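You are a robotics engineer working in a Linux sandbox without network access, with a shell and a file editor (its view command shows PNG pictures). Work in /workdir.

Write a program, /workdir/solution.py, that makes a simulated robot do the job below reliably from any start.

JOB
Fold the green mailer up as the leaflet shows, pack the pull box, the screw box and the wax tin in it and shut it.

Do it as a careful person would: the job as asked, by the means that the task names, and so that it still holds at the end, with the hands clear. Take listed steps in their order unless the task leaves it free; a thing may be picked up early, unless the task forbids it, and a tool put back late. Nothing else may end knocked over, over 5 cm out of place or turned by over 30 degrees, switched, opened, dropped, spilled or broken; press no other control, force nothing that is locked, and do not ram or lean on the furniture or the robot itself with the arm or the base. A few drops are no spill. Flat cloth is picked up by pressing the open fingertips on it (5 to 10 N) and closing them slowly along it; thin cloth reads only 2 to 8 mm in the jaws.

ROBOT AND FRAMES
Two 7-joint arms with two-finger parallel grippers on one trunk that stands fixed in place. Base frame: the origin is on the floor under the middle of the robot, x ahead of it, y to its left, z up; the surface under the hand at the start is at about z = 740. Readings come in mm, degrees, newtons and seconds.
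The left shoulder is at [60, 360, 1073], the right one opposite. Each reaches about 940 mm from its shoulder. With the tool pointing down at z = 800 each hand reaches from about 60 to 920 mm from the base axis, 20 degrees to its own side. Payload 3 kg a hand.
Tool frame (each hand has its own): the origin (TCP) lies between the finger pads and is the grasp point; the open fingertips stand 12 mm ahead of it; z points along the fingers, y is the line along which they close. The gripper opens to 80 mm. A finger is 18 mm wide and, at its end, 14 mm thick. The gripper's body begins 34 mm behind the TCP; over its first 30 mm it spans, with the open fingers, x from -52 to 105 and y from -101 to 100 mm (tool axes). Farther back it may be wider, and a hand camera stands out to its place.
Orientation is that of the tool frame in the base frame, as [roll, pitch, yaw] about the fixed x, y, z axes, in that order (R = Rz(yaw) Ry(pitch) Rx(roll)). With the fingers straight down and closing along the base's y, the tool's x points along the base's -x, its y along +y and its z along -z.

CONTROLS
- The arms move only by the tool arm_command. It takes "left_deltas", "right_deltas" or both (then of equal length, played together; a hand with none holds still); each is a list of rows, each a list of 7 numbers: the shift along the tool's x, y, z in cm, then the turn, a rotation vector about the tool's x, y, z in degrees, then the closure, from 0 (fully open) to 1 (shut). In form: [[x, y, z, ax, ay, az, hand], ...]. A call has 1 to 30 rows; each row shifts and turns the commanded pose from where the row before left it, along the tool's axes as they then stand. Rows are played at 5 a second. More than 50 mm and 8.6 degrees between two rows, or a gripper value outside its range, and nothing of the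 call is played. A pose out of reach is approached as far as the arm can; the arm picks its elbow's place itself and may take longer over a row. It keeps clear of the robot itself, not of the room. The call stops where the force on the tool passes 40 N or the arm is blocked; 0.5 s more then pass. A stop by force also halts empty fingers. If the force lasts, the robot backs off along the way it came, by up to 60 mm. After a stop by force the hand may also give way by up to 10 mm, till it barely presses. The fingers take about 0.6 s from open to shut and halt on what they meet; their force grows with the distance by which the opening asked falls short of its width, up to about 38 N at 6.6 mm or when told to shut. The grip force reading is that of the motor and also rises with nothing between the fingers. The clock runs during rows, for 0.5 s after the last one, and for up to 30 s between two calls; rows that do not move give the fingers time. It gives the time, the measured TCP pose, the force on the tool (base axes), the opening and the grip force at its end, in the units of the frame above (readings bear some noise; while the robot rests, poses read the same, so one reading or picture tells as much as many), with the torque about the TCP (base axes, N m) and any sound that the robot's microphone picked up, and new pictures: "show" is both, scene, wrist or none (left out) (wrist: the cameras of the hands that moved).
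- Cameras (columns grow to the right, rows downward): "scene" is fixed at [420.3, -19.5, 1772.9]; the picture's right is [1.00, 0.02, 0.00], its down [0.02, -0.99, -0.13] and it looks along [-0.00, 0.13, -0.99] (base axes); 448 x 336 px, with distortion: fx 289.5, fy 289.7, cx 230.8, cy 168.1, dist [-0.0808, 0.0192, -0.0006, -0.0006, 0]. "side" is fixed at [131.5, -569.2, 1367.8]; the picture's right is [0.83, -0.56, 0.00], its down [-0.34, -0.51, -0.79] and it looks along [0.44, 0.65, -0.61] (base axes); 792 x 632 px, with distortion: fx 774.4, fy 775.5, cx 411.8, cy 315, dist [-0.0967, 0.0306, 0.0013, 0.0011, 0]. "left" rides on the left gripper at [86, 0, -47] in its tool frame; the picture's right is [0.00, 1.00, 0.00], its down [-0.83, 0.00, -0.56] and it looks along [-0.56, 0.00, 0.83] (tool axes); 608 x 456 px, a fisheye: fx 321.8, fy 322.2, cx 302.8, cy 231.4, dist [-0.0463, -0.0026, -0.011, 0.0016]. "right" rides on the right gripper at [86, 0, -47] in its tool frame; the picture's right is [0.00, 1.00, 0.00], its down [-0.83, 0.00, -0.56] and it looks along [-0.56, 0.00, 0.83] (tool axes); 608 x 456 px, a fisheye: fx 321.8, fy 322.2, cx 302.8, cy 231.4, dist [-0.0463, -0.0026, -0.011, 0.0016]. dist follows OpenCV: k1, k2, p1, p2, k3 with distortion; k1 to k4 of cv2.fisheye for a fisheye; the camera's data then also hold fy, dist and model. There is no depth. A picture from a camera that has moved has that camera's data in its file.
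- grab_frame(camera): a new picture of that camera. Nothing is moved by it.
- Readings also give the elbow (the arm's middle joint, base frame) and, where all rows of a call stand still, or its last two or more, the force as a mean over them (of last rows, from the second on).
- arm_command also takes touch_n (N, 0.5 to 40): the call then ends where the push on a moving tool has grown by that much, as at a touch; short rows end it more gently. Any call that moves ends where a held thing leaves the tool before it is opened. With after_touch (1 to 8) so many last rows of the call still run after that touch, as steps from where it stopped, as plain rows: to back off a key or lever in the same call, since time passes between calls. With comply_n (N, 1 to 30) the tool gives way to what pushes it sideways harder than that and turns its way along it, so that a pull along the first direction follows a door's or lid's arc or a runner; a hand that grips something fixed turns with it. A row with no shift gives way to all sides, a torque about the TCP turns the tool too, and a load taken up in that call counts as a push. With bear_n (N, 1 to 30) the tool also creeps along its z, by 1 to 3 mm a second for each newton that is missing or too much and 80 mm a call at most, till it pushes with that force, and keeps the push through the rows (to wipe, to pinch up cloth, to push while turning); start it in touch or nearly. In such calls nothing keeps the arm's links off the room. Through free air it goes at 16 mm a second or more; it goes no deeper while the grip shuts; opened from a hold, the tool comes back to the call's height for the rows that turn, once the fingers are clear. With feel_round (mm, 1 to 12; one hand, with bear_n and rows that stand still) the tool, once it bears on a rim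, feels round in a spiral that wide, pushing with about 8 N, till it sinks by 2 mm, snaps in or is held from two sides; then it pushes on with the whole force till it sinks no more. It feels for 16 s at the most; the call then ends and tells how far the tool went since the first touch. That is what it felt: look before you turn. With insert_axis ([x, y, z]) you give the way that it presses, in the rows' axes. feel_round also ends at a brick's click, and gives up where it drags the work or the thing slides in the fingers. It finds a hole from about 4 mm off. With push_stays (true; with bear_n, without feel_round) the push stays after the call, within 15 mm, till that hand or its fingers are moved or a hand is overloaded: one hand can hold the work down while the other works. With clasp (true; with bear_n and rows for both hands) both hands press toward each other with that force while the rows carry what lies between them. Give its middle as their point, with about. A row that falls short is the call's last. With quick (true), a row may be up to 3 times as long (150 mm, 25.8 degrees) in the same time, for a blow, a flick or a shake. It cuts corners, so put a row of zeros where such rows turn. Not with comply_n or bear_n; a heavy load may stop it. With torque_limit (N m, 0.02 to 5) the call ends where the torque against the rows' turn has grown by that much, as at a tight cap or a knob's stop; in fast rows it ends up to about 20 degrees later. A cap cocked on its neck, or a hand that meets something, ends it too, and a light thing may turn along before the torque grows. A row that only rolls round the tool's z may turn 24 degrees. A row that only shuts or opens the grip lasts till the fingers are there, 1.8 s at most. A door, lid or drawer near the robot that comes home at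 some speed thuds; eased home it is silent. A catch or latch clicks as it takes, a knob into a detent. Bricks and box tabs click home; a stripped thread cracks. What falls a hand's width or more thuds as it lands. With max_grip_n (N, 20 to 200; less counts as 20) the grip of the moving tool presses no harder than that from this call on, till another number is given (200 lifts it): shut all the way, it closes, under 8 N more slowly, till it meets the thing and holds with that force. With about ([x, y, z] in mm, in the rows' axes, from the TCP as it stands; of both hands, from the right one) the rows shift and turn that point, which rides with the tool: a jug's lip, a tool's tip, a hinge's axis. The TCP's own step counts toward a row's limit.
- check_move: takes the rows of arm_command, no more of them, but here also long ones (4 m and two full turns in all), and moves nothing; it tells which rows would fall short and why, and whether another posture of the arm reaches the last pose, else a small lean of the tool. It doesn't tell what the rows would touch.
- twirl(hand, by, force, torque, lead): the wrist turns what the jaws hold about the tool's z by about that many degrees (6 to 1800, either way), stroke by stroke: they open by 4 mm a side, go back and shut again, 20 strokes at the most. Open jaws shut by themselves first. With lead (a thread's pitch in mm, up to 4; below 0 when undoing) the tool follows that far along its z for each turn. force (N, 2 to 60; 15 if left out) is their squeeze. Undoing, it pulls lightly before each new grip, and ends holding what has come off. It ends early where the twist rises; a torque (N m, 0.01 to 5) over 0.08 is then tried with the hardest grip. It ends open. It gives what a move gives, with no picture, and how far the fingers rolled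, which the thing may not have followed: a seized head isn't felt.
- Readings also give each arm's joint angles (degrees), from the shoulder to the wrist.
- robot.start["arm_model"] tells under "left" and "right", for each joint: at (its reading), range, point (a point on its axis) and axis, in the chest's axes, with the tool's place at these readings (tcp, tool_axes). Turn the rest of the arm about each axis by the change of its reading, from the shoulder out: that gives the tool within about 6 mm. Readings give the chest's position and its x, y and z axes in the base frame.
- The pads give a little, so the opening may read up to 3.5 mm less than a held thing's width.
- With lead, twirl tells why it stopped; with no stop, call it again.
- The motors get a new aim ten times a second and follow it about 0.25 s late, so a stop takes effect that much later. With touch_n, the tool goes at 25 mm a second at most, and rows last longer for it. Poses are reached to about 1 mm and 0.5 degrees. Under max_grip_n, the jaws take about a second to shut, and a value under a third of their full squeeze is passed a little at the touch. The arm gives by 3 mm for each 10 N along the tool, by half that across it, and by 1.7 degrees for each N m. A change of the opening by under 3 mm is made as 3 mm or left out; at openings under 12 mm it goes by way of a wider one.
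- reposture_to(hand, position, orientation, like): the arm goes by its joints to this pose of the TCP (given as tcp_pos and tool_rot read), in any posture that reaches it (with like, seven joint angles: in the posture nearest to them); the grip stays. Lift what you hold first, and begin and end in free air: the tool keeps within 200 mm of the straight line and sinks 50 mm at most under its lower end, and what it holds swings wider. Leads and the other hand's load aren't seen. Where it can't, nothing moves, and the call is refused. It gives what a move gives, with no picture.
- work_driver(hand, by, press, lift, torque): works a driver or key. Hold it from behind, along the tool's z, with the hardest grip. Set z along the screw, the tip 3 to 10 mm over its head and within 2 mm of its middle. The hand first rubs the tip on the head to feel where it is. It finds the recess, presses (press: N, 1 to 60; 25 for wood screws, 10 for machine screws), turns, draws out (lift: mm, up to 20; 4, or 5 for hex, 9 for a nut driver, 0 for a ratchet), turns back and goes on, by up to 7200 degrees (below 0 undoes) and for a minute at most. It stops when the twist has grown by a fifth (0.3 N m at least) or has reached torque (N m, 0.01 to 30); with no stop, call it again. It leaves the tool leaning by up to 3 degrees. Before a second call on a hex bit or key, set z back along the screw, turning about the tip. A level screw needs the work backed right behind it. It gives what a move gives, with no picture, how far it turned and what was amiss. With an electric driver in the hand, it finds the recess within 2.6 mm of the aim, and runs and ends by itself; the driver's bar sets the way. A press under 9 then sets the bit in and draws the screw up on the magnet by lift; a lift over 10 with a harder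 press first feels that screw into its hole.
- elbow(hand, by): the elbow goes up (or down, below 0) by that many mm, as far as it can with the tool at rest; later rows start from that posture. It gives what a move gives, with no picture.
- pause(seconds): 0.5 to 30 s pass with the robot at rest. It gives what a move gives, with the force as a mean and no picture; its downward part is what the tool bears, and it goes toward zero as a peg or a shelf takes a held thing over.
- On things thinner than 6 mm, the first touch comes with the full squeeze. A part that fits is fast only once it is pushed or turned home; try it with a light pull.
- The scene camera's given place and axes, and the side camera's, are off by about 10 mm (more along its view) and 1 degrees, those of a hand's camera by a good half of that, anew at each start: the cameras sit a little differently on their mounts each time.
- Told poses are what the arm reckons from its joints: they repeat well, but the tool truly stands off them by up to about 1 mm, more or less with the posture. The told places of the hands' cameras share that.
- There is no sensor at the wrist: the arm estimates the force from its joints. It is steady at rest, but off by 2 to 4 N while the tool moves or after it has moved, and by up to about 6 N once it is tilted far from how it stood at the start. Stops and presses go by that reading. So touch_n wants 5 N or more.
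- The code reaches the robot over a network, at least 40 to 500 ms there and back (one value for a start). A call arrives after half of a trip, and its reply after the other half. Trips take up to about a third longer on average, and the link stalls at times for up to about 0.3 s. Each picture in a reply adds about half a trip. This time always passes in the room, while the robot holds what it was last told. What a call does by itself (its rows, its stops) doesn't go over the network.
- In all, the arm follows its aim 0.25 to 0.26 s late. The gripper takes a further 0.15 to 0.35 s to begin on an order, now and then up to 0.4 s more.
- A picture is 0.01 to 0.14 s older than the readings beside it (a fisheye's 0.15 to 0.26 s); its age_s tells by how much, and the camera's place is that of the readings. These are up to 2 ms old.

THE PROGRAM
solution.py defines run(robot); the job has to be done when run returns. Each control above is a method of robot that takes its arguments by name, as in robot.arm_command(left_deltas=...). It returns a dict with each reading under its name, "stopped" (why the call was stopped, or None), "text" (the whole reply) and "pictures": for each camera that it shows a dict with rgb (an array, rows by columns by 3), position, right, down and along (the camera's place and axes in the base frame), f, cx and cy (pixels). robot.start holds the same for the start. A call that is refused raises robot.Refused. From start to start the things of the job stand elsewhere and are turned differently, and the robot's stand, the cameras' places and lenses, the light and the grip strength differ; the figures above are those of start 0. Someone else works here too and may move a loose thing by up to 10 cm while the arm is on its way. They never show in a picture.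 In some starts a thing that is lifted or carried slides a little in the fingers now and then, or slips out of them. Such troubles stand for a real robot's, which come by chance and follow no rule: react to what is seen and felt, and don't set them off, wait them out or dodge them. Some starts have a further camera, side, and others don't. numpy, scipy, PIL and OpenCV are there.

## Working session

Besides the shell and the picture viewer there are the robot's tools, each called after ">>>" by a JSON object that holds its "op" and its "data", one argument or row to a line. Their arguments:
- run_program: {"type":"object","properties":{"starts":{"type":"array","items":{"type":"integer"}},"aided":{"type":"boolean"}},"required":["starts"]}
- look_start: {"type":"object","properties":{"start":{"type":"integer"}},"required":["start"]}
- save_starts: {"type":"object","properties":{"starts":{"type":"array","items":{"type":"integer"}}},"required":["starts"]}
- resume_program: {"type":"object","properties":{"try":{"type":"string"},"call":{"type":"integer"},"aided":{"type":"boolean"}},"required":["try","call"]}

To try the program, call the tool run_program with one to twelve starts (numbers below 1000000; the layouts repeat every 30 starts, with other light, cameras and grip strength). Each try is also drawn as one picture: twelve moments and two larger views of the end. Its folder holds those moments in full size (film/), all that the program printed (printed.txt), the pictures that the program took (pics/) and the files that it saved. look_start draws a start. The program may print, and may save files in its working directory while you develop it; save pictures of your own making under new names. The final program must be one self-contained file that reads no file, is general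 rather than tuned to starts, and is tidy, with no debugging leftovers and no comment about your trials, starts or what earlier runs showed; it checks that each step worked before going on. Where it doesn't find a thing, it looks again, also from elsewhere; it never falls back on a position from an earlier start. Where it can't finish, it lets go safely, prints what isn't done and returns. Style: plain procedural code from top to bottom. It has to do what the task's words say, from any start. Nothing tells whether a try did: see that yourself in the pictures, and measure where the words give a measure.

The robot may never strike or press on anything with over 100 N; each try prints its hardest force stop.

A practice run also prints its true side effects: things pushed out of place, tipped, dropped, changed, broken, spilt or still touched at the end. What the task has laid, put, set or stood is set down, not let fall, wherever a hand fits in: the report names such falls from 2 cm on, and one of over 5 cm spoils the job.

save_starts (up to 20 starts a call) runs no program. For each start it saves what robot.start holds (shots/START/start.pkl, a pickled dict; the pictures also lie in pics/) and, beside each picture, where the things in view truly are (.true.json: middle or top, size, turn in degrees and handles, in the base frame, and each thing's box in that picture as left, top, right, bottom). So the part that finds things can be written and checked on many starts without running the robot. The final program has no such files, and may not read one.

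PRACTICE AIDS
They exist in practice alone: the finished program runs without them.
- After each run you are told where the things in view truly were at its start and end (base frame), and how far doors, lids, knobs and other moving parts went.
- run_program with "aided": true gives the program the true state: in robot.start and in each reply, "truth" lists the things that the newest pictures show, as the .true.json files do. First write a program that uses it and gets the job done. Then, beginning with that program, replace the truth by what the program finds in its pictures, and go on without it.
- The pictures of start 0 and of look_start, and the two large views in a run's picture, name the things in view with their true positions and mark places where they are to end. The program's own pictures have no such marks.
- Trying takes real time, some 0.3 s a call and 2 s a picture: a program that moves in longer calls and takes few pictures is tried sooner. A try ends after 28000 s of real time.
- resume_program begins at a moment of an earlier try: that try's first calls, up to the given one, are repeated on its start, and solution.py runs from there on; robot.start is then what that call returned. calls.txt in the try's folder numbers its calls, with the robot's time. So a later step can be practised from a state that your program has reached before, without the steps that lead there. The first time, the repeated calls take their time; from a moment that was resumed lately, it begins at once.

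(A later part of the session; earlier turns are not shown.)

```bash
cd /workdir && ls src dev && wc -l src/* && cat src/1_base.py
```

```text
dev:
a.py
b.py
c.py
cam.py
crop.py
dbg.py
dry.py
ed.py
f.py
g.py
geo.py
h.py
i.py
lg.sh
lib.py
lib0.py
mock.py
sum.sh
x1.py
x2.py
x3.py
xx.sh

src:
1_base.py
2_vision.py
3_prepare.py
4_tray.py
5_lid.py
9_run.py
  227 src/1_base.py
  288 src/2_vision.py
  230 src/3_prepare.py
  266 src/4_tray.py
  213 src/5_lid.py
   42 src/9_run.py
 1266 total
"""Folds the green mailer, packs the pull box, the screw box and the wax tin in it and shuts it.

Lengths are in mm and angles in degrees. Most places are given in the mailer's frame: u runs from the middle
of its floor toward the lid, v to the left and w up from the table. A side is +1 (left) or -1 (right).
Creases spring back by about half, so each is bent well past its final angle and held there for a while.
"""
import re

import cv2
import numpy as np
from scipy.spatial.transform import Rotation

TABLE = 740.0
HANDS = ('left', 'right')
SIDE = {'left': 1, 'right': -1}
OTHER = {'left': 'right', 'right': 'left'}
ELBOW_UP = [10, 0, 0, 135, 0, 45, 10]
UP, ACROSS = np.array([0., 0., 1.]), np.array([0., 1., 0.])
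DWELL = 20
THINGS = {'pull box': (110, 48, 27), 'screw box': (56, 36, 17), 'wax tin': (49, 49, 18)}

# What is known: the last readings, each hand's aim, the scene's model and the things' places.
S = {}


class Setback(Exception):
    """A step did not go as planned."""


def require(condition, problem):
    if not condition:
        raise Setback(problem)


# ---------------------------------------------------------------- geometry

def sind(angle):
    return np.sin(np.radians(angle))


def cosd(angle):
    return np.cos(np.radians(angle))


def wrap(angle, period=360):
    return (angle + period / 2) % period - period / 2


def rot(axis, angle):
    return cv2.Rodrigues(np.asarray(axis, float) * np.radians(angle))[0]


def axes(z, x):
    return np.column_stack([x, np.cross(z, x), z])


def downward(heading, pitch=0, roll=0):
    """Fingers down with the camera toward the heading; the tips then swing toward the tool's x and y."""
    return axes(-UP, [cosd(heading), sind(heading), 0]) @ rot([0, 1, 0], pitch) @ rot([1, 0, 0], -roll)


def astride(angle, side):
    """Fingers astride a panel that has risen by this angle from lying toward the front."""
    return axes([cosd(angle), 0, -sind(angle)], [0, side, 0])


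def from_side(side, lean, roll):
    """The wrist leans out to a side; the camera is on top at roll 0 and in front at roll 90."""
    top = np.array([0, -side * cosd(lean), sind(lean)])
    return axes([0, -side * sind(lean), -cosd(lean)], cosd(roll) * top - [sind(roll), 0, 0])


def put(point, R, local=(0, 0, 12), opening=None):
    """The waypoint that brings a point of the tool to a place."""
    return np.asarray(point, float) - R @ local, R, opening


def touch(point, normal, R, local=(0, 0, 12), half=(9, 14), opening=None):
    """The waypoint at which a fingertip of this half size just meets a panel through the point."""
    slant = np.abs(R.T @ normal)
    return put(np.add(point, np.multiply(normal, 1.5 + slant[:2] @ half)), R, local, opening)


# ---------------------------------------------------------------- motion

def measured(hand):
    reading = S['reading']
    return np.array(reading[hand + '_tcp_pos']), Rotation.from_euler('xyz', reading[hand + '_tool_rot'], True).as_matrix()


def width(hand):
    return S['reading'][hand + '_width']


def note(reading):
    S['reading'], S['views'] = reading, None
    S['clicks'] += sum(line.count('click') for line in reading['text'].splitlines() if line.startswith('heard'))


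def rest(seconds):
    note(S['robot'].pause(seconds=seconds))


def subdivide(paths, step, turn):
    """Cuts the hands' waypoints (place, axes, opening; None keeps one) into poses one row apart."""
    poses = {hand: [S['aim'][hand]] for hand in paths}
    for waypoints in zip(*paths.values()):
        legs, count = {}, 1
        for hand, waypoint in zip(paths, waypoints):
            last = poses[hand][-1]
            p, R, opening = (old if new is None else new for old, new in zip(last, waypoint))
            shift, spin = p - last[0], Rotation.from_matrix(last[1].T @ R).as_rotvec(True)
            count = int(max(count, np.ceil(np.linalg.norm(shift) / step - 1e-6), np.ceil(np.linalg.norm(spin) / turn - 1e-6)))
            legs[hand] = last[0], last[1], shift, spin, opening
        for hand, (p, R, shift, spin, opening) in legs.items():
            poses[hand] += [(p + shift * k / count, R @ rot(spin, k / count), opening) for k in range(1, count + 1)]
    return poses


def row(before, after):
    shift = before[1].T @ (after[0] - before[0]) / 10
    spin = Rotation.from_matrix(before[1].T @ after[1]).as_rotvec(True)
    return [float(value) for value in (*shift, *spin, 1 - after[2] / 80)]


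def play(paths, step=35, turn=8, **limits):
    """Moves the hands together through waypoints in the base frame; an open hand may lose touch on the way."""
    poses = subdivide(paths, step, turn)
    for first in range(0, len(next(iter(poses.values()))) - 1, 30):
        parts = {hand: path[first:first + 31] for hand, path in poses.items()}
        note(S['robot'].arm_command(**{hand + '_deltas': list(map(row, part, part[1:])) for hand, part in parts.items()}, **limits))
        stop = S['reading']['stopped'] or ('out of reach' if 'out of reach' in S['reading']['text'] else None)
        for hand, part in parts.items():
            S['aim'][hand] = (*measured(hand), part[-1][2]) if stop else part[-1]
        if stop:
            require('held thing left' in stop and all(S['aim'][hand][2] for hand in HANDS if hand in stop), stop)
            done = first + int(re.search(r'\d+', stop).group())
            return play({hand: path[done:] for hand, path in poses.items()}, step, turn, **limits)


def mailer_frame():
    model = S['model']
    return np.array([model['x'], model['y'], TABLE]), rot(UP, model['yaw'])


def to_base(waypoint):
    (origin, turn), (p, R, opening) = mailer_frame(), waypoint
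    return None if p is None else origin + turn @ p, None if R is None else turn @ R, opening


def aim(hand):
    """The hand's commanded place and axes in the mailer's frame."""
    (origin, turn), (p, R, _) = mailer_frame(), S['aim'][hand]
    return turn.T @ (p - origin), turn.T @ R


def lag(hand):
    """How far the hand stands off its commanded place, in the mailer's frame."""
    return mailer_frame()[1].T @ (measured(hand)[0] - S['aim'][hand][0])


def go_both(paths, **pace):
    play({hand: [to_base(waypoint) for waypoint in path] for hand, path in paths.items()}, **pace)


def go(hand, *waypoints, **pace):
    """Moves one hand through waypoints in the mailer's frame."""
    go_both({hand: waypoints}, **pace)


def shift(hand, *offsets, **pace):
    """Moves one hand through places counted from where it is, in the mailer's axes."""
    go(hand, *[(aim(hand)[0] + offset, None, None) for offset in offsets], **pace)


def grip(hand, opening):
    play({hand: [(None, None, opening)]})


def swing(hand, waypoint):
    """Takes an empty hand by its joints to a high waypoint in the base frame, with the elbow up."""
    p, R, opening = waypoint
    if np.linalg.norm(S['aim'][hand][0] - p) > 0.1 or not np.allclose(S['aim'][hand][1], R, atol=1e-3):
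        orientation = Rotation.from_matrix(R).as_euler('xyz', True).tolist()
        note(S['robot'].reposture_to(hand=hand, position=list(map(float, p)), orientation=orientation, like=ELBOW_UP))
        S['aim'][hand] = (*measured(hand), S['aim'][hand][2]) if S['reading']['stopped'] else (np.array(p, float), R, S['aim'][hand][2])
        require(not S['reading']['stopped'], S['reading']['stopped'])
    if opening != S['aim'][hand][2]:
        grip(hand, opening)


def rise(hand, height=280):
    p = S['aim'][hand][0]
    if p[2] < TABLE + height - 1:
        play({hand: [(np.array([p[0], p[1], TABLE + height]), None, None)]})


def ready(hand, place, R, opening):
    """Lifts an empty hand and sets it at a high place in the mailer's frame."""
    rise(hand, min(place[2], 250))
    swing(hand, to_base((place, R, opening)))


def withdraw():
    """Sets down what is held, lets go and backs both hands out to their sides, well above the table."""
    for hand in HANDS:
        if S['aim'][hand][2] == 0 and width(hand) > 25:
            try:
                play({hand: [(np.append(S['aim'][hand][0][:2], TABLE + 14), None, None)]}, step=5, touch_n=7)
            except (Setback, S['robot'].Refused):
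                pass
        opening = min(80, width(hand) + 12)
        S['aim'][hand] = (*S['aim'][hand][:2], opening)
        p, R, _ = S['aim'][hand]
        for waypoint in [(p, R, opening), (p - 50 * R[:, 2], R, opening)] if p[2] < TABLE + 260 else []:
            try:
                play({hand: [waypoint]}, step=10)
            except (Setback, S['robot'].Refused) as problem:
                print(f'The {hand} hand could not back out: {problem}')
    for hand in HANDS:
        try:
            rise(hand)
            play({hand: [(np.array([500, 300 * SIDE[hand], TABLE + 310]), None, None)]})
        except (Setback, S['robot'].Refused) as problem:
            print(f'The {hand} hand could not leave: {problem}')
```

```bash
cd /workdir && cat src/2_vision.py
```

```text
# ---------------------------------------------------------------- the mailer's shape

def rim(corners):
    """Points along a closed outline, about 6 mm apart."""
    corners = np.array(corners, float)
    return np.vstack([np.linspace(a, b, int(np.linalg.norm(b - a) // 6) + 1, endpoint=False)
                      for a, b in zip(corners, np.roll(corners, -1, 0))])


def blank_panels():
    """Each panel's parent, a point of its hinge, its direction from there and its outline in the flat blank."""
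    def both_halves(half):
        return rim(half + [(u, -v) for u, v in reversed(half)])

    panels = {
        'floor': (None, (0, 0), (1, 0), both_halves([(-56.5, 93.5), (56.5, 93.5)])),
        'front': ('floor', (-56.5, 0), (-1, 0), both_halves([(-105, 3), (-109, 8), (-114.5, 10), (-114.5, 90.5), (-56.5, 90.5)])),
        'back': ('floor', (56.5, 0), (1, 0), both_halves([(56.5, 90.5), (115.5, 90.5)])),
        'lid': ('back', (115.5, 0), (1, 0), both_halves([(115.5, 82), (225, 82)])),
        'flap': ('lid', (225, 0), (1, 0), both_halves([(225, 78), (258, 78), (268, 75), (275, 68), (278, 58)]))}
    side_panels = {
        'front ear': ('front', 90, [(-112.5, 90), (-110.5, 116), (-97, 142), (-63, 142), (-59.5, 138), (-59.5, 90)]),
        'back ear': ('back', 90, [(59.5, 90), (59.5, 138), (63, 142), (98, 142), (112, 116), (113.5, 90)]),
        'wing': ('lid', 82, [(119, 82), (121, 92), (127, 103), (137, 113), (150, 123), (165, 132), (202, 132), (218, 82)]),
        'outer wall': ('floor', 93.5, [(-58, 93.5), (-58, 153), (58, 153), (58, 93.5)]),
        'wall top': ('outer wall', 153, [(-54.5, 153), (-54.5, 160), (54.5, 160), (54.5, 153)]),
        'inner wall': ('wall top', 160, [(-54.3, 160), (-51, 216), (51, 216), (54.3, 160)])}
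    for hand, side in SIDE.items():
        for name, (parent, v, corners) in side_panels.items():
            parent = parent if parent in panels else f'{hand} {parent}'
            panels[f'{hand} {name}'] = parent, (0, side * v), (0, side), rim(corners) * [1, side]
    return panels


PANELS = blank_panels()


def faces(model, eye):
    """The outline of each panel's face that is turned to the eye, in the base frame."""
    placed = {None: (rot(UP, model['yaw']), np.array([model['x'], model['y'], TABLE + 1.5]))}
    outlines = []
    for name, (parent, hinge, outward, points) in PANELS.items():
        R, origin = placed[parent]
        fold, hinge = rot([outward[1], -outward[0], 0], model[name]), np.array([*hinge, 0])
        R, origin = placed[name] = R @ fold, origin + R @ (hinge - fold @ hinge)
        outlines.append(origin + points @ R[:, :2].T + 1.5 * np.sign((eye - origin) @ R[:, 2]) * R[:, 2])
    return outlines


# ---------------------------------------------------------------- pictures

def make_view(hand, picture):
    """Adds to a picture its brightness and two tints, which shadows hardly change; the table's wood reads zero."""
    rgb = cv2.GaussianBlur(picture['rgb'].astype(np.float32), (0, 0), 0.7) + 4
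    logs = np.log(rgb)
    tone = np.dstack([logs[..., 1], logs[..., 1] - logs[..., 0], logs[..., 1] - logs[..., 2]])
    wood = (tone[..., 1] < 0) & (tone[..., 2] - tone[..., 1] > 0.45)
    require(wood.sum() > 2000, 'the table is not in view')
    level = np.median(tone[wood], axis=0)
    tone -= level
    rows, columns = np.indices(wood.shape)
    valid = np.hypot(columns - picture['cx'], rows - picture['cy']) < 0.94 * picture['f']
    vote = valid * ((tone[..., 1] > 0.5) * 1.0 - ((tone[..., 1] < 0.12) & (tone[..., 2] > -0.25)))
    return dict(picture, hand=hand, position=np.array(picture['position'], float),
                axes=np.column_stack([picture[axis] for axis in ('right', 'down', 'along')]),
                tone=tone * valid[..., None], vote=vote.astype(np.float32),
                green=rgb[..., 1] - rgb[..., 0] * np.exp(level[1]))


def photograph(*hands):
    rest(0.5)
    return [make_view(hand, S['robot'].grab_frame(camera=hand)['pictures'][hand]) for hand in hands]


def project(view, points, model):
    """Where points lie in a fisheye picture, allowing for how the camera truly sits on its mount."""
    mount = [model[view['hand'], k] for k in range(6)]
    local = ((points - view['position']) @ view['axes'] - mount[:3]) @ rot(mount[3:], 1)
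    radius = np.hypot(local[..., 0], local[..., 1]) + 1e-9
    angle = np.arctan2(radius, local[..., 2])
    bend = np.polyval([*view['dist'][3::-1], 1], np.minimum(angle, 1.3) ** 2)
    return local[..., :2] * (angle * bend / radius)[..., None] * [view['f'], view['fy']] + [view['cx'], view['cy']]


def sample(image, pixels):
    return cv2.remap(image, pixels.astype(np.float32), None, cv2.INTER_LINEAR)


def top_view(view, layer, xs, ys, height=0):
    """A layer of a picture as it lies on a level plane; rows follow ys and columns follow xs."""
    points = np.dstack([*np.meshgrid(xs, ys), np.full((len(ys), len(xs)), TABLE + height)])
    return sample(view[layer], project(view, points, S['model']))


# ---------------------------------------------------------------- fitting the mailer to pictures

SPLITS = np.cumsum([len(panel[3]) for panel in PANELS.values()])[:-1]
NEXT = np.concatenate([np.roll(part, -1) for part in np.split(np.arange(sum(len(p[3]) for p in PANELS.values())), SPLITS)])


def outline_pixels(view, model):
    return project(view, np.vstack(faces(model, view['position'])), model)


def silhouette(view, pixels):
    mask = np.zeros(view['vote'].shape, np.uint8)
    for outline in np.split(np.int32(pixels * 16), SPLITS):
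        cv2.fillPoly(mask, [outline], 1, shift=4)
    return mask


def overlap(views, model):
    """Green pixels less wooden pixels within the model's silhouette."""
    return sum(float(view['vote'][silhouette(view, outline_pixels(view, model)) > 0].sum()) for view in views)


def climb(views, model, spread, scales=(2, 1, 0.5, 0.25)):
    """Roughly fits the model's free values, given with their spreads, by trying steps that shrink."""
    def merit(trial):
        return overlap(views, trial) - 20 * sum(((trial[key] - model[key]) / spread[key]) ** 2 for key in spread)

    best, top = model, merit(model)
    for scale in scales:
        for _ in range(4):
            before = top
            for key in spread:
                for sign in (1, -1):
                    trial = {**best, key: best[key] + sign * scale * spread[key]}
                    score = merit(trial)
                    if score > top:
                        best, top = trial, score
                        break
            if top == before:
                break
    return best


def find_edges(view, model, reach):
    """Pairs points of the model's silhouette with edges between green and wood that lie within reach.

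    Returns their numbers, normals and edge positions, and how many points had only green or wood beside them."""
    pixels = outline_pixels(view, model)
    mask = silhouette(view, pixels)
    middle, along = (pixels + pixels[NEXT]) / 2, pixels[NEXT] - pixels
    normal = along[:, ::-1] * [1, -1] / (np.linalg.norm(along, axis=1, keepdims=True) + 1e-9)
    covered = sample(mask, middle[:, None] + normal[:, None] * np.array([-5, -2.5, 2.5, 5])[:, None]).astype(int)
    outward = covered[:, :2].sum(1) - covered[:, 2:].sum(1)
    normal *= np.sign(outward)[:, None]
    steps = np.arange(-reach - 3, reach + 3.1, 0.5)
    line = middle[:, None] + normal[:, None] * steps[:, None]
    vote, green = sample(view['vote'], line), sample(view['green'], line)
    centre = len(steps) // 2
    clear = (np.abs(outward) == 2) & (np.abs(vote[:, [centre - 6, centre + 6]]).min(1) > 0.5)
    is_edge = (vote[:, :-12] > 0.5) & (vote[:, 12:] < -0.5)
    strength = is_edge * (green[:, 4:-8] - green[:, 8:-4]) * np.exp(-(steps[6:-6] / reach) ** 2)
    index = np.flatnonzero((np.abs(outward) == 2) & (strength.max(1) > 0))
    start = strength[index].argmax(1)
    profile = green[index[:, None], start[:, None] + np.arange(13)]
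    inner, outer = profile[:, :2].mean(1), profile[:, -2:].mean(1)
    share = (profile[:, 2:-2].mean(1) - outer) / np.maximum(inner - outer, 1)
    offset = steps[start + 6] + 4.5 * (np.clip(share, 0, 1) - 0.5)
    return index, normal[index], middle[index] + normal[index] * offset[:, None], clear.sum()


def refine(views, model, spread, expected=None, reaches=(12, 8, 5, 3, 3)):
    """Fits the model's free values to the edges; also returns the share of edges that agree in the worst view."""
    keys, sigma = list(spread), np.array(list(spread.values()), float)
    prior = np.array([(expected or model)[key] for key in keys])
    for reach in reaches:
        edges = [find_edges(view, model, reach) for view in views]

        def misses(trial):
            result = []
            for view, (index, normal, target, _) in zip(views, edges):
                pixels = outline_pixels(view, trial)
                result.append((((pixels[index] + pixels[NEXT[index]]) / 2 - target) * normal).sum(1))
            return result

        miss = np.concatenate(misses(model))
        slope = np.column_stack([(np.concatenate(misses({**model, key: model[key] + 0.01})) - miss) / 0.01 for key in keys])
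        values, change = np.array([model[key] for key in keys]), np.zeros(len(keys))
        for _ in range(4):
            weighted = slope.T / (1 + ((miss + slope @ change) / (reach / 4)) ** 2)
            change = -np.linalg.solve(weighted @ slope + np.diag(sigma ** -2), weighted @ miss + (values - prior) / sigma ** 2)
        model = {**model, **dict(zip(keys, values + change))}
    return model, min((np.abs(miss) < 2).sum() / max(edge[3], 30) for miss, edge in zip(misses(model), edges))


def fit(views):
    """Updates the mailer's place and its loose panels from pictures; tells whether they agree with it."""
    expected = S['model']
    loose = dict.fromkeys(S['loose'], 8)
    for pose in ({'x': 5, 'y': 5, 'yaw': 3}, {'x': 30, 'y': 30, 'yaw': 10}):
        model = climb(views, expected, pose) if pose['x'] > 5 else expected
        model = climb(views, model, {'x': 5, 'y': 5, 'yaw': 3, **loose})
        model, agreement = refine(views, model, {**pose, **loose}, expected)
        if agreement > 0.7:
            S['model'] = model
            return True
    return False


def stand_by(hand, u=0, v=170, w=280):
    """Sets an empty hand above its side of the mailer, looking across it."""
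    ready(hand, [u, v * SIDE[hand], w], downward(90 * SIDE[hand]), 80)


def look(*hands):
    """Finds the mailer anew with these free hands (both, if none is named), from elsewhere if need be."""
    hands = hands or HANDS
    if S['views']:
        return S['views']
    for place in ((0, 170, 280), (-40, 230, 320), (40, 140, 330)):
        for hand in sorted(hands, key=lambda hand: SIDE[hand] * aim(hand)[0][1]):
            stand_by(hand, *place)
        views = photograph(*hands)
        if fit(views):
            S['views'] = views
            return views
    raise Setback('the mailer does not look as it should')


def expect(loose=None, **angles):
    """Notes the angles at which panels should now stand, and whether they are free to stand elsewhere."""
    for name, angle in angles.items():
        name = name.replace('_', ' ')
        S['model'][name] = angle
        S['loose'] = [panel for panel in S['loose'] if panel != name] + [name] * (loose is not False)


# ---------------------------------------------------------------- finding the things to pack

def drawing(name, scale):
    """A thing's top with its print and a margin of table, in the tones of make_view."""
    length, breadth, _ = THINGS[name]
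    x, y = np.meshgrid(*(np.arange(-(size // 2 + 5) // scale * scale, size / 2 + 5 + scale / 2, scale) for size in (length, breadth)))
    x, y = x - x.mean(), y - y.mean()

    def patch(left, right, top, bottom):
        return np.minimum.reduce([x - left, right - x, y - top, bottom - y])

    face = patch(-length / 2, length / 2, -breadth / 2, breadth / 2)
    layers = {
        'pull box': [(face, (0.55, 0.1, -0.16)), (patch(-4, 48, -11, -4), (0.1, 0.09, -0.16)), (patch(-4, 48, 5, 11), (0.35, 0.1, -0.16)),
                     (np.minimum(10.4 - y, 21 * (1 - np.hypot((x + 30) / 19, (y - 10.4) / 24.4))), (-0.1, -0.39, 0.11))],
        'screw box': [(face, (0.8, 0.24, -0.45)), (patch(-22, 22, -7.5, -0.5), (0.35, 0.24, -0.45)),
                      (patch(-16, 16, 5.5, 12), (0.55, 0.24, -0.45)), (patch(-28, 28, -18, -14), (-0.2, 0.7, -0.9))],
        'wax tin': [(24.5 - np.hypot(x, y), (0.15, 0.15, -0.2)), (22 - np.hypot(x, y), (-0.45, 1.2, -0.35)),
                    (patch(-16, 16, -8, -2), (0.05, 0.5, -0.15)), (patch(-14, 14, 4, 9.5), (-0.15, 0.7, -0.2))]}
    image = np.zeros((*x.shape, 3))
    for depth, tone in layers[name]:
        image += np.clip(depth / (scale + 1) + 0.5, 0, 1)[..., None] * (tone - image)
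    return image.astype(np.float32)


def match(view, name, centre, radius, yaws, scale):
    """The best likeness of a thing near a place: its score and its x, y and yaw."""
    weights = np.float32([0.5, 1, 1])
    template = drawing(name, scale) * weights
    energy = ((template - template.mean((0, 1))) ** 2).sum()
    half = int((radius + THINGS[name][0] * 0.6 + 8) / scale)
    steps = scale * np.arange(-half, half + 1)
    image = top_view(view, 'tone', centre[0] + steps, centre[1] - steps, THINGS[name][2]) * weights
    best = 0, None
    for yaw in yaws:
        turned = cv2.warpAffine(image, cv2.getRotationMatrix2D((half, half), -float(yaw), 1), image.shape[:2])
        contrast = cv2.matchTemplate(turned, template, cv2.TM_CCOEFF) / energy
        score = cv2.matchTemplate(turned, template, cv2.TM_CCOEFF_NORMED) * np.clip(contrast / 0.6, 0, 1)
        along, across = np.meshgrid(*(scale * (np.arange(n) - (n - 1) / 2) for n in score.shape[::-1]))
        peak = np.unravel_index(np.argmax(score * (np.hypot(along, across) <= radius)), score.shape)
        if score[peak] > best[0]:
            place = np.add(centre[:2], rot(UP, yaw)[:2, :2] @ [along[peak], -across[peak]])
            best = score[peak], np.array([*place, yaw])
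    return best


def spot(views, name, centre=None, radius=330):
    """The x, y and yaw of a thing within a radius of a place (else of where each view looks), or None."""
    best = 0.72, None
    for view in views:
        middle = (560, 0.6 * view['position'][1]) if centre is None else centre
        _, rough = match(view, name, middle, radius, range(0, 360, 12), 3 if centre is None else 2)
        if rough is not None:
            found = match(view, name, rough, 6, rough[2] + np.arange(-9, 9.1, 1), 1)
            best = max(best, found, key=lambda pair: pair[0])
    return best[1]
```

```bash
cd /workdir && cat src/3_prepare.py
```

```text
# ---------------------------------------------------------------- surveying the table

MAP_X, MAP_Y = np.arange(100, 1100, 5), np.arange(-700, 701, 5)


def overview(x=500):
    """Pictures of the whole table from both hands, each from far out and from near the middle."""
    views = []
    for y in (430, 170):
        for hand, side in SIDE.items():
            rise(hand, 310)
            swing(hand, (np.array([x, y * side, TABLE + 310]), downward(90 * side), 80))
        views += photograph(*HANDS)
    return views


def find_blank(views):
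    """A rough model of the flat blank, set on the largest green patch."""
    green = np.max([top_view(view, 'vote', MAP_X, MAP_Y) for view in views], axis=0) > 0.5
    count, _, stats, centres = cv2.connectedComponentsWithStats(cv2.morphologyEx(np.uint8(green), cv2.MORPH_OPEN, np.ones((3, 3))))
    require(count > 1, 'no green blank is in view')
    centre = centres[1 + stats[1:, cv2.CC_STAT_AREA].argmax()] * 5 + [MAP_X[0], MAP_Y[0]]
    trials = [{**S['model'], 'x': centre[0] - 62 * cosd(yaw), 'y': centre[1] - 62 * sind(yaw), 'yaw': yaw} for yaw in range(-180, 180, 10)]
    trials.sort(key=lambda trial: -overlap(views, trial))
    return max((climb(views, trial, {'x': 20, 'y': 20, 'yaw': 4}) for trial in trials[:4]), key=lambda trial: overlap(views, trial))


def calibrate(views):
    """Finds the blank's place together with how each camera sits, from pictures with different headings."""
    x, y = S['model']['x'], S['model']['y']
    views = list(views)
    for hand, side in SIDE.items():
        above = S['aim'][hand]
        for place, heading in (([x + 60, y + 110 * side, TABLE + 200], 60), ([max(x - 10, 410), y + 20 * side, TABLE + 200], 180)):
            play({OTHER[hand]: [(np.array([500, y - 330 * side, TABLE + 310]), None, None)]})
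            swing(hand, (np.array(place), downward(heading * side), 80))
            views += photograph(hand)
        rise(hand, 310)
        swing(hand, above)
    mounts = {(hand, k): 4 if k < 3 else 0.6 for hand in HANDS for k in range(6)}
    model, agreement = refine(views, S['model'], {'x': 30, 'y': 30, 'yaw': 10, **mounts}, reaches=(24, 24, 16, 8, 5, 3, 3))
    require(agreement > 0.8, 'the pictures of the blank disagree')
    S['model'] = model


def map_table(views):
    """Notes where the table is bare, where its near edge runs and where the leaflet's stand begins."""
    bare = np.uint8(np.min([top_view(view, 'vote', MAP_X, MAP_Y) for view in views], axis=0) < -0.5)
    for outline in faces(S['model'], UP):
        cv2.fillPoly(bare, [np.int32((outline[:, :2] - [MAP_X[0], MAP_Y[0]]) / 5 + 0.5)], 1)
    S['table'] = cv2.morphologyEx(bare, cv2.MORPH_CLOSE, np.ones((15, 15)))
    middle = S['table'][np.abs(MAP_Y) <= 300]
    behind = (MAP_X > S['model']['x'] + 100) & (middle.min(0) == 0)
    edge = np.median(MAP_X[cv2.erode(middle, np.ones((1, 9)), anchor=(0, 0)).argmax(1)])
    stand = MAP_X[behind.argmax()] if behind.any() else MAP_X[-1]
    S['work'] = max(edge + 85, min(450, stand - 270))
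    S['flat'] = max(edge + 70, min(S['work'], stand - 295))
    S['crease'] = max(edge - 25, min(420, stand - 325))
    S['stand'] = stand


def survey():
    for hand, side in SIDE.items():
        rise(hand, 310)
    play({hand: [(np.array([500, 300 * side, TABLE + 330]), None, None)] for hand, side in SIDE.items()})
    views = overview(S['sweeps'].pop(0))
    S['model'] = find_blank(views[2:])
    calibrate(views[2:])
    map_table(views)
    for name in THINGS:
        S['things'][name] = spot(views, name)


# ---------------------------------------------------------------- handling the things

def thing_outline(name):
    (x, y, yaw), (length, breadth, height) = S['things'][name], THINGS[name]
    if name == 'wax tin':
        points = length / 2 * np.column_stack([cosd(np.arange(0, 360, 15)), sind(np.arange(0, 360, 15))])
    else:
        points = rim(np.array([(-1, -1), (1, -1), (1, 1), (-1, 1)]) * [length / 2, breadth / 2])
    return np.column_stack([points @ rot(UP, yaw)[:2, :2].T + [x, y], np.full(len(points), TABLE + height)])


def obstacles(name):
    """Points of the mailer, of the other things and of the stand's foot."""
    stand = [(S['stand'] + 0.3 * w, y, TABLE + w) for y in range(-300, 301, 15) for w in (30, 100, 250)]
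    others = [thing_outline(other) for other, place in S['things'].items() if other != name and place is not None]
    return np.vstack([*faces(S['model'], UP), stand, *others])


def room_to_grasp(name, heading, opening):
    """How near the hand comes to anything else on its way down over a thing."""
    parts = [((-9, 9), (opening / 2, opening / 2 + 22), 4), ((-9, 9), (-opening / 2 - 22, -opening / 2), 4),
             ((-21, 21), (-101, 101), 45), ((-52, 113), (-17, 17), 55)]
    local = (obstacles(name) - [*S['things'][name][:2], TABLE]) @ rot(UP, heading)
    room = np.inf
    for xs, ys, height in parts:
        points = local[local[:, 2] > height, :2]
        gap = np.abs(points - [np.mean(xs), np.mean(ys)]) - [np.ptp(xs) / 2, np.ptp(ys) / 2]
        room = min(room, gap.max(1).min(initial=np.inf))
    return room


def choose_grasp(name, hand, spans):
    """The heading with most room among those that close the fingers on one of these spans of the thing."""
    yaw, (length, breadth, _) = S['things'][name][2], THINGS[name]
    if name == 'wax tin':
        options = [(heading, length) for heading in range(0, 360, 15)]
    else:
        options = [(yaw + quarter * 90, (breadth, length)[quarter % 2]) for quarter in range(4)]
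    options = [(heading, span) for heading, span in options if span in spans]
    return max(options, key=lambda option: min(room_to_grasp(name, option[0], min(80, option[1] + 26)), 12)
               - abs(wrap(option[0] - 150 * SIDE[hand])) / 60 - 99 * (abs(wrap(option[0] - 120 * SIDE[hand])) > 140))


def search(name):
    """Looks over the whole table for a thing, from one place after another."""
    for x in (500, 420, 600):
        S['things'][name] = spot(overview(x), name)
        if S['things'][name] is not None:
            return
    raise Setback(f'the {name} is nowhere to be seen')


def approach(name, spans):
    """Brings the nearer hand close above a thing, looking until it lies where it was last seen."""
    for _ in range(6):
        if S['things'][name] is None:
            search(name)
        place = S['things'][name]
        hand = 'left' if place[1] > 0 else 'right'
        heading, span = choose_grasp(name, hand, spans)
        above = np.array([*place[:2], TABLE + THINGS[name][2] + 75]), downward(heading), min(80, span + 26)
        if np.linalg.norm(S['aim'][hand][0] - above[0]) > 30 or (S['aim'][hand][1].T @ above[1]).trace() < 2.8:
            if abs(place[1]) < 250:
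                swing(OTHER[hand], (np.array([500, -380 * SIDE[hand], TABLE + 310]), downward(-90 * SIDE[hand]), 80))
            rise(hand)
            swing(hand, (np.array([max(place[0], 400), place[1], TABLE + 280]), *above[1:]))
        play({hand: [above]})
        S['things'][name] = seen = spot(photograph(hand), name, place, 130)
        if seen is not None and np.linalg.norm(seen[:2] - place[:2]) < 6:
            turned = 0 if name == 'wax tin' else wrap(seen[2] - place[2], 180)
            if abs(turned) < 8:
                return hand, heading + turned, span
    raise Setback(f'the {name} does not keep its place')


def holds(hand, span):
    return abs(width(hand) + 1 - span) < 4


def pick(name, spans, depth):
    """Takes a thing by its upper part and lifts it just clear of the others."""
    hand, heading, span = approach(name, spans)
    place = np.array([*S['things'][name][:2], TABLE + THINGS[name][2] + 12 - depth])
    play({hand: [(place + 30 * UP, downward(heading), None)]}, step=15)
    play({hand: [(place, None, None)]}, step=5, touch_n=9)
    grip(hand, 0)
    require(holds(hand, span), f'the fingers missed the {name}')
    play({hand: [(place + 25 * UP, None, None)]}, step=8)
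    return hand, heading, span


def free_place(name):
    """The nearest bare place for a thing that is out of the way of the folding."""
    side = np.sign(S['things'][name][1])
    reach = THINGS[name][0] / 2 + 20
    margin = cv2.distanceTransform(S['table'], cv2.DIST_L2, 5) * 5
    others = obstacles(name)[:, :2]
    places = [(x, side * y) for x in range(440, 700, 20) for y in range(440, 541, 20)
              if margin[(side.astype(int) * y - MAP_Y[0]) // 5, (x - MAP_X[0]) // 5] > reach + 10
              and np.linalg.norm(others - (x, side * y), axis=1).min() > reach + 30]
    require(places, f'there is no room for the {name}')
    return np.array(min(places, key=lambda place: abs(place[0] - S['things'][name][0]) + 3 * abs(place[1])))


def set_aside(name):
    """Moves a thing out to its side, unless it lies there already."""
    for _ in range(4):
        if S['things'][name] is None:
            search(name)
        if abs(S['things'][name][1]) > 410:
            return
        hand, heading, span = pick(name, THINGS[name][:2] if name != 'pull box' else [48], 13)
        turn = 0 if name == 'wax tin' else wrap(90 * (name == 'screw box') - S['things'][name][2], 180)
        turn = turn if abs(wrap(heading + turn - 120 * SIDE[hand])) < 140 else 0
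        target = np.array([*free_place(name), S['aim'][hand][0][2]])
        play({hand: [(target, downward(heading + turn), None)]}, step=20)
        play({hand: [(target - 24.5 * UP, None, None)]}, step=6)
        grip(hand, min(80, span + 16))
        play({hand: [(target + 50 * UP, None, None)]}, step=15)
        S['things'][name] = spot(photograph(hand), name, target, 130)
        rise(hand)
    require(S['things'][name] is not None and abs(S['things'][name][1]) > 410, f'the {name} is still in the way')


def clear_space():
    for name in ('wax tin', 'screw box', 'pull box'):
        set_aside(name)


def square_blank():
    """Sets the fingertips in two opposite inner corners of the flat blank and steers it square before the robot."""
    def corner(hand, gap, w=1.3):
        side = SIDE[hand]
        return put([side * diagonal * (72 + gap), side * (151 + gap), table[hand] + w], downward(90 * side), opening=0)

    table = dict.fromkeys(HANDS, 0)
    for _ in range(5):
        look()
        x, y, yaw = S['model']['x'], S['model']['y'], wrap(S['model']['yaw'])
        if abs(x - S['flat']) < 6 and abs(y) < 10 and abs(yaw) < 3:
            return
        diagonal = 1 if yaw > 0 else -1
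        go_both({hand: [corner(hand, 10, 150), corner(hand, 10, 12)] for hand in HANDS})
        go_both({hand: [corner(hand, 10, -2.5)] * 2 for hand in HANDS}, step=1.5)
        table = {hand: measured(hand)[0][2] - 12 - TABLE for hand in HANDS}
        go_both({hand: [corner(hand, 10, 2)] * 2 + [corner(hand, 1.5)] for hand in HANDS}, step=2)
        paths = {hand: [] for hand in HANDS}
        for share in np.linspace(0, 1, 13)[1:]:
            S['model'] = {**S['model'], 'x': x + (S['flat'] - x) * share ** (0.7 if x > S['flat'] else 2),
                          'y': y * (1 - share), 'yaw': yaw * (1 - share)}
            for hand in HANDS:
                paths[hand].append(to_base(corner(hand, 1.5)))
        play(paths, step=7, turn=3)
        go_both({hand: [corner(hand, 8, 3), corner(hand, 8, 12)] for hand in HANDS}, step=3)
    raise Setback('the blank does not come to lie square')
```

```bash
cd /workdir && cat src/4_tray.py
```

```text
# ---------------------------------------------------------------- raising the back and the front wall

def holds_card(hand, layers=1):
    return abs(width(hand) - 3 * layers) < 1.2 + 0.4 * layers


def lift_front_edge(squeeze):
    """The left hand pins the back wall; a right finger pad presses on the front edge and lifts it by friction."""
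    pin, R = downward(180, 42), astride(87.5, -1)

    def pad(angle, depth, dw=0):
        radius, tilt = 171 - depth, 6 * min(angle / 12, 1)
        point = [56.5 - radius * cosd(angle) + tilt * sind(angle), -62, 0.6 + radius * sind(angle) + tilt * cosd(angle) + dw]
        return put(point, R, (0, 38, 12), 76)

    ready('left', [60, 200, 250], pin, 72)
    ready('right', [-80, -140, 250], R, 76)
    go_both({'left': [put([78, 60, 120], pin, (-9, 0, 12)), put([78, -45, 10], pin, (-9, 0, 12))],
             'right': [pad(0, -10, 150), pad(0, -10, 10)]})
    go('left', put([78, -45, -2], pin, (-9, 0, 12)), step=1.5)
    go('right', pad(0, -8, -1.8), pad(0, -4, -1.8), step=1.5)
    before = lag('left')[0] - lag('right')[0]
    go('right', pad(0, 6.3, -1.8), step=1.5)
    felt = lag('left')[0] - lag('right')[0] - before
    depth = 6.3 + np.clip(squeeze - felt, -2.5, 3.5)
    go('right', pad(0, depth, -1.8), step=1.5)
    go('right', *[pad(angle, depth - angle / 60) for angle in range(1, 44, 3)], step=4)
    rest(5)
    go('right', *[pad(angle, depth - angle / 60) for angle in range(40, 27, -3)], pad(20, depth - 3.3), pad(14, depth - 4.3), pad(14, -25), step=6)


def fork_front_edge():
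    """Slips one right finger under the raised front edge, lifts it further and takes hold of it."""
    def fork(angle, radius=159):
        opening = 76 if angle < 30 else 40
        point = [56.5 - radius * cosd(angle), -62, 1.5 + radius * sind(angle)]
        return put(point, astride(np.interp(angle, [5, 20], [55, 47]), -1), (0, opening / 2, 12), opening)

    go('right', fork(12, 205), fork(3, 190), fork(3.4), *map(fork, range(8, 51, 4)), step=10)
    go('right', floor_raised(55), step=10)
    grip('right', 0)


def floor_raised(angle, front=0, dw=0):
    """Where the right hand holds the front wall when the floor stands at an angle and the wall is bent from it."""
    hinge = np.array([56.5 - 113 * cosd(angle), -62, 1.5 + 113 * sind(angle) + dw])
    return hinge + 52 * np.array([-cosd(angle + front), 0, sind(angle + front)]), astride(angle + front, -1), None


def carry_to(x, waypoint):
    S['model'] = {**S['model'], 'x': x, 'y': 0, 'yaw': 0}
    go('right', waypoint, step=15)


def bend_back_wall():
    """Turns the floor over onto the lid by its front edge; laid down again, it leaves the back wall standing."""
    for squeeze in (6, 7, 5, 6):
        look()
        lift_front_edge(squeeze)
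        fork_front_edge()
        go('left', put([78, -45, 15], downward(180, 42), (-9, 0, 12)), step=3)
        shift('left', [20, 60, 70], [0, 230, 200])
        if holds_card('right'):
            break
        withdraw()
        square_blank()
    require(holds_card('right'), 'the front edge does not come up')
    carry_to(S['crease'], floor_raised(55))
    pin = downward(270, 42)
    ready('left', [130, 200, 250], pin, 56)
    go('left', put([186, 45, 100], pin, (-9, 0, 12)), put([186, 45, 10], pin, (-9, 0, 12)))
    go('left', put([186, 45, -1.5], pin, (-9, 0, 12)), step=1.5)
    go('right', *[floor_raised(angle, dw=-1) for angle in range(62, 103, 5)], step=15)
    shift('left', [0, 0, 16], step=3)
    shift('left', [0, 150, 100], [-80, 300, 230])
    for angle in range(110, 141, 5):
        behind = 0.6 * max(0, angle - 125)
        go('right', (floor_raised(angle, -behind)[0], astride(angle - 1.4 * behind, -1), None), step=15)
    rest(DWELL)
    go('right', *[floor_raised(angle) for angle in range(130, 54, -5)], step=15)
    carry_to(S['flat'], floor_raised(55))
    go('right', *[floor_raised(angle, 55 - angle) for angle in range(50, -1, -5)], step=15)
    carry_to(S['work'], floor_raised(0, 55))
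    go('right', *[floor_raised(0, angle, -1) for angle in (60, 70, 80, 90, 90, 90, 90, 80, 70, 58)], step=5)
    expect(back=69, front=43, lid=0, flap=0)
    grip('right', 44)
    shift('right', [-20, 0, 30], [-30, 0, 100], step=10)
    look()
    require(S['model']['back'] > 58, 'the back wall does not stay up')


def bend_front_wall():
    """The left hand pins the floor while the right fingertips push the front wall far over."""
    R = downward(180, -28)

    def push(angle):
        return touch([-56.5 - 46 * cosd(angle), -42, 1.5 + 46 * sind(angle)], [-sind(angle), 0, -cosd(angle)], R, opening=50)

    look()
    start = S['model']['front'] - 16
    ready('left', [11, 150, 260], downward(180, 7), 80)
    go('left', ([11, 88, 113], None, None), ([11, 88, 23], None, None))
    go('left', ([11, 88, 9.5], None, None), step=1.5)
    ready('right', [-130, -90, 250], R, 50)
    go('right', ([-150, -42, 100], R, None), ([-150, -42, 60], R, None), push(start))
    go('right', *map(push, np.linspace(start, 120, 10)), step=10)
    go('right', *map(push, (128, 135, 145, 152, 158)), step=4)
    rest(DWELL)
    go('right', *map(push, range(150, 59, -10)), ([-150, -42, 60], R, None), step=10)
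    go('right', ([-140, -70, 200], R, None))
    shift('left', [0, 0, 14], step=3)
    shift('left', [0, 0, 90], [-10, 70, 220])
    expect(front=91, left_front_ear=-26, right_front_ear=-26)
    look()
    require(S['model']['front'] > 80, 'the front wall does not stay up')


# ---------------------------------------------------------------- folding the side walls

def take_front_wall(hand, v):
    """Pinches the front wall, v from its middle on the hand's side, and presses the mailer to the table."""
    side, angle = SIDE[hand], S['model']['front']
    R, place = astride(90, side), np.array([-56.5, v * side, 46.5])
    over = place - [45 * cosd(angle), 0, 0]
    ready(hand, [-90, 170 * side, 260], R, 40)
    go(hand, (over + [-50, 0, 70], R, None), (over + [-10, 0, 50], R, None))
    go(hand, (over + [-4, 0, 0], R, None), step=15)
    go(hand, (place, R, 0))
    rest(0.5)
    require(holds_card(hand), 'the fingers missed the front wall')
    shift(hand, [0, 0, -3.5], step=2)
    expect(front=90, loose=False)


def leave_front_wall(hand):
    shift(hand, [0, 0, 3.5])
    grip(hand, 40)
    shift(hand, [-4, 0, 55], [-50, 0, 70], [-50, 130 * SIDE[hand], 200], step=20)


def fold_ears(hand):
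    """Pushes the front ear and then the back ear far in, until they stay across the side."""
    side, finger = SIDE[hand], (0, -25 * SIDE[hand], 12)
    outside, behind, inside = downward(180, 0, -22 * side), downward(180 + 90 * side, 65), downward(180, -26, -15 * side)

    def front(angle):
        point = [-56.5 + 42 * sind(angle), side * (90 + 42 * cosd(angle)), 42]
        return touch(point, [-cosd(angle), side * sind(angle), 0], outside, finger, (9, 7), 36)

    def back(angle, R):
        point = [56.5 - 44 * sind(angle), side * (90 + 44 * cosd(angle)), 36]
        return touch(point, [cosd(angle), side * sind(angle), 0], R, *((finger, (9, 7)) if R is inside else ()))

    ready(hand, [-20, 220 * side, 250], outside, 36)
    go(hand, put([-105, 135 * side, 90], outside, finger), front(-55))
    go(hand, *map(front, [*range(-45, 91, 15), *range(100, 146, 9)]), step=10)
    rest(DWELL)
    go(hand, *map(front, range(135, 59, -15)), put([-20, 160 * side, 80], outside, finger), step=15)
    expect(**{hand + ' front ear': 86}, loose=False)
    go(hand, put([0, 200 * side, 120], outside, opening=0), put([100, 200 * side, 60], behind),
       put([100, 180 * side, 36], behind), put([100, 133 * side, 36], behind), step=25)
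    go(hand, put([60, 133 * side, 36], behind), *[back(angle, behind) for angle in range(20, 91, 10)], step=10)
    go(hand, back(70, behind), back(50, behind), put([40, 170 * side, 45], behind), step=15)
    go(hand, put([0, 220 * side, 120], behind), put([-10, 170 * side, 90], inside, finger, 36), put([35, 148 * side, 36], inside, finger))
    go(hand, *[back(angle, inside) for angle in [*range(50, 101, 10), *range(110, 147, 9)]], step=10)
    rest(DWELL)
    go(hand, *[back(angle, inside) for angle in range(135, 59, -15)], put([10, 180 * side, 100], inside, finger), step=15)
    expect(**{hand + ' back ear': 83}, loose=False)


def raise_side(hand):
    """The holding hand tips the mailer so that this one gets under the side panel and can push it up."""
    side, holder, low = SIDE[hand], OTHER[hand], from_side(SIDE[hand], 46, 0)
    held, hinge = aim(holder), np.array([56.5, 0, 0])

    def tipped(angle, dw=3):
        return hinge + rot(ACROSS, angle) @ (held[0] + dw * UP - hinge), rot(ACROSS, angle) @ held[1], None

    def under(angle, radius=108, R=low, u=-32):
        return touch([u, side * (93.5 + radius * cosd(angle)), 1.5 + radius * sind(angle)], [0, side * sind(angle), -cosd(angle)], R)

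    def on_table(v, w):
        return put([-32, v * side, w], low, (-9, 0, 12))

    ready(hand, [-10, 220 * side, 200], low, 0)
    go_both({hand: [on_table(232, 100), on_table(232, 2)], holder: [tipped(0), tipped(18)]})
    go_both({hand: [on_table(217, 2), on_table(212, 12), under(22, 112), under(30, 110), under(35)],
             holder: [tipped(18), tipped(18), tipped(12), tipped(0, 5), tipped(0, 1.5)]}, step=5)
    go(hand, *[under(40 + 40 * k, R=from_side(side, 46 - 16 * k, 90 * k), u=-32 + 26 * k) for k in np.linspace(0, 1, 9)], step=10)
    require(holds_card(holder), 'the front wall slipped out')


def push_back_wall(hand):
    """Leaves the front wall and pushes the lid's top forward until the back wall stands square."""
    v, u = 50 * SIDE[hand], 56.5 + 190 * cosd(S['model']['back']) / sind(S['model']['back'])
    shift(hand, [0, 0, 2])
    grip(hand, 60)
    shift(hand, [0, 0, 70], step=10)
    go(hand, ([-20, v, 250], astride(90, SIDE[hand]), None), ([u - 4, v, 250], None, None), ([u - 4, v, 202], None, None))
    go(hand, ([(u + 35) / 2, v, 210], None, None), ([18, v, 212], None, None), step=8)


def latch_side(hand):
    """A pinch brings the inner wall's tabs over the floor's slots, rocking starts them and the palm presses them home."""
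    side = SIDE[hand]

    def seat(opening, w, lean=0):
        return [-6, (95 - max(opening, 9) / 2) * side, w], from_side(side, lean, 90), opening

    def palm(w):
        return put([-6, 87 * side, w], from_side(side, -7, 90), (0, 0, -35.4), 32)

    S['clicks'] = 0
    go(hand, seat(30, 34), step=2)
    for w in (26, 24, 23, 22):
        go(hand, seat(24, 32), *[seat(0, 32)] * 3, step=2)
        go(hand, seat(0, 32, 6), *[seat(0, w, lean) for lean in (6, -8, 6, -8)], seat(0, 31), step=2, turn=3)
        if S['clicks']:
            break
    require(S['clicks'], f'the tabs of the {hand} side wall did not click home')
    grip(hand, 32)
    go(hand, palm(66), palm(55), palm(55), palm(66), seat(32, 34), step=1.5, turn=3)


def roll_side(hand):
    """One finger backs the outer wall while the other rolls the inner wall over it and into the floor's slots."""
    side, holder = SIDE[hand], OTHER[hand]

    def over(angle, lean, opening, spare=0):
        R = from_side(side, lean, 90)
        top = np.array([-6, side * (93.5 - 7 * sind(angle / 2)), 61 + 7 * cosd(angle / 2)])
        along, normal = np.array([0, -side * sind(angle), cosd(angle)]), [0, side * cosd(angle), sind(angle)]
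        place = touch(top + 44 * along, normal, R, (0, -side * (opening / 2 + 7), 12), (9, 7))[0]
        gap = side * (place + R @ [0, side * opening / 2, 12])[1] - 95.5 - spare
        if angle > 70 or (angle > 30 and gap < 0):
            place = place + along * gap / sind(angle)
        return place, R, opening

    go(hand, over(-22, 30, 50), step=3)
    go(hand, *[over(angle, 35, 50, 6) for angle in range(-15, 66, 10)], step=6)
    go(hand, over(72, 35, 50, 5), over(80, 35, 50, 2), over(88, 33, 50), step=4)
    leaning = S['model']['back'] < 86
    if leaning:
        push_back_wall(holder)
    else:
        leave_front_wall(holder)
    go(hand, over(95, 28, 44), over(100, 24, 38), over(110, 16, 38), over(120, 16, 38),
       over(130, 8, 38), over(137, 8, 38), over(144, 3, 38), step=4)
    latch_side(hand)
    shift(hand, [0, 0, 65], [-30, 130 * side, 125])
    if leaning:
        shift(holder, [40, 0, 0], [40, 0, 50], [-20, -120 * side, 70], step=15)
    expect(back=91, **{f'{hand} {panel}': angle for panel, angle in
                       (('front ear', 90), ('back ear', 90), ('outer wall', 90), ('wall top', 90), ('inner wall', 90))}, loose=False)


def fold_side(hand):
    look()
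    take_front_wall(OTHER[hand], 64)
    look(hand)
    fold_ears(hand)
    raise_side(hand)
    roll_side(hand)
    look()
```

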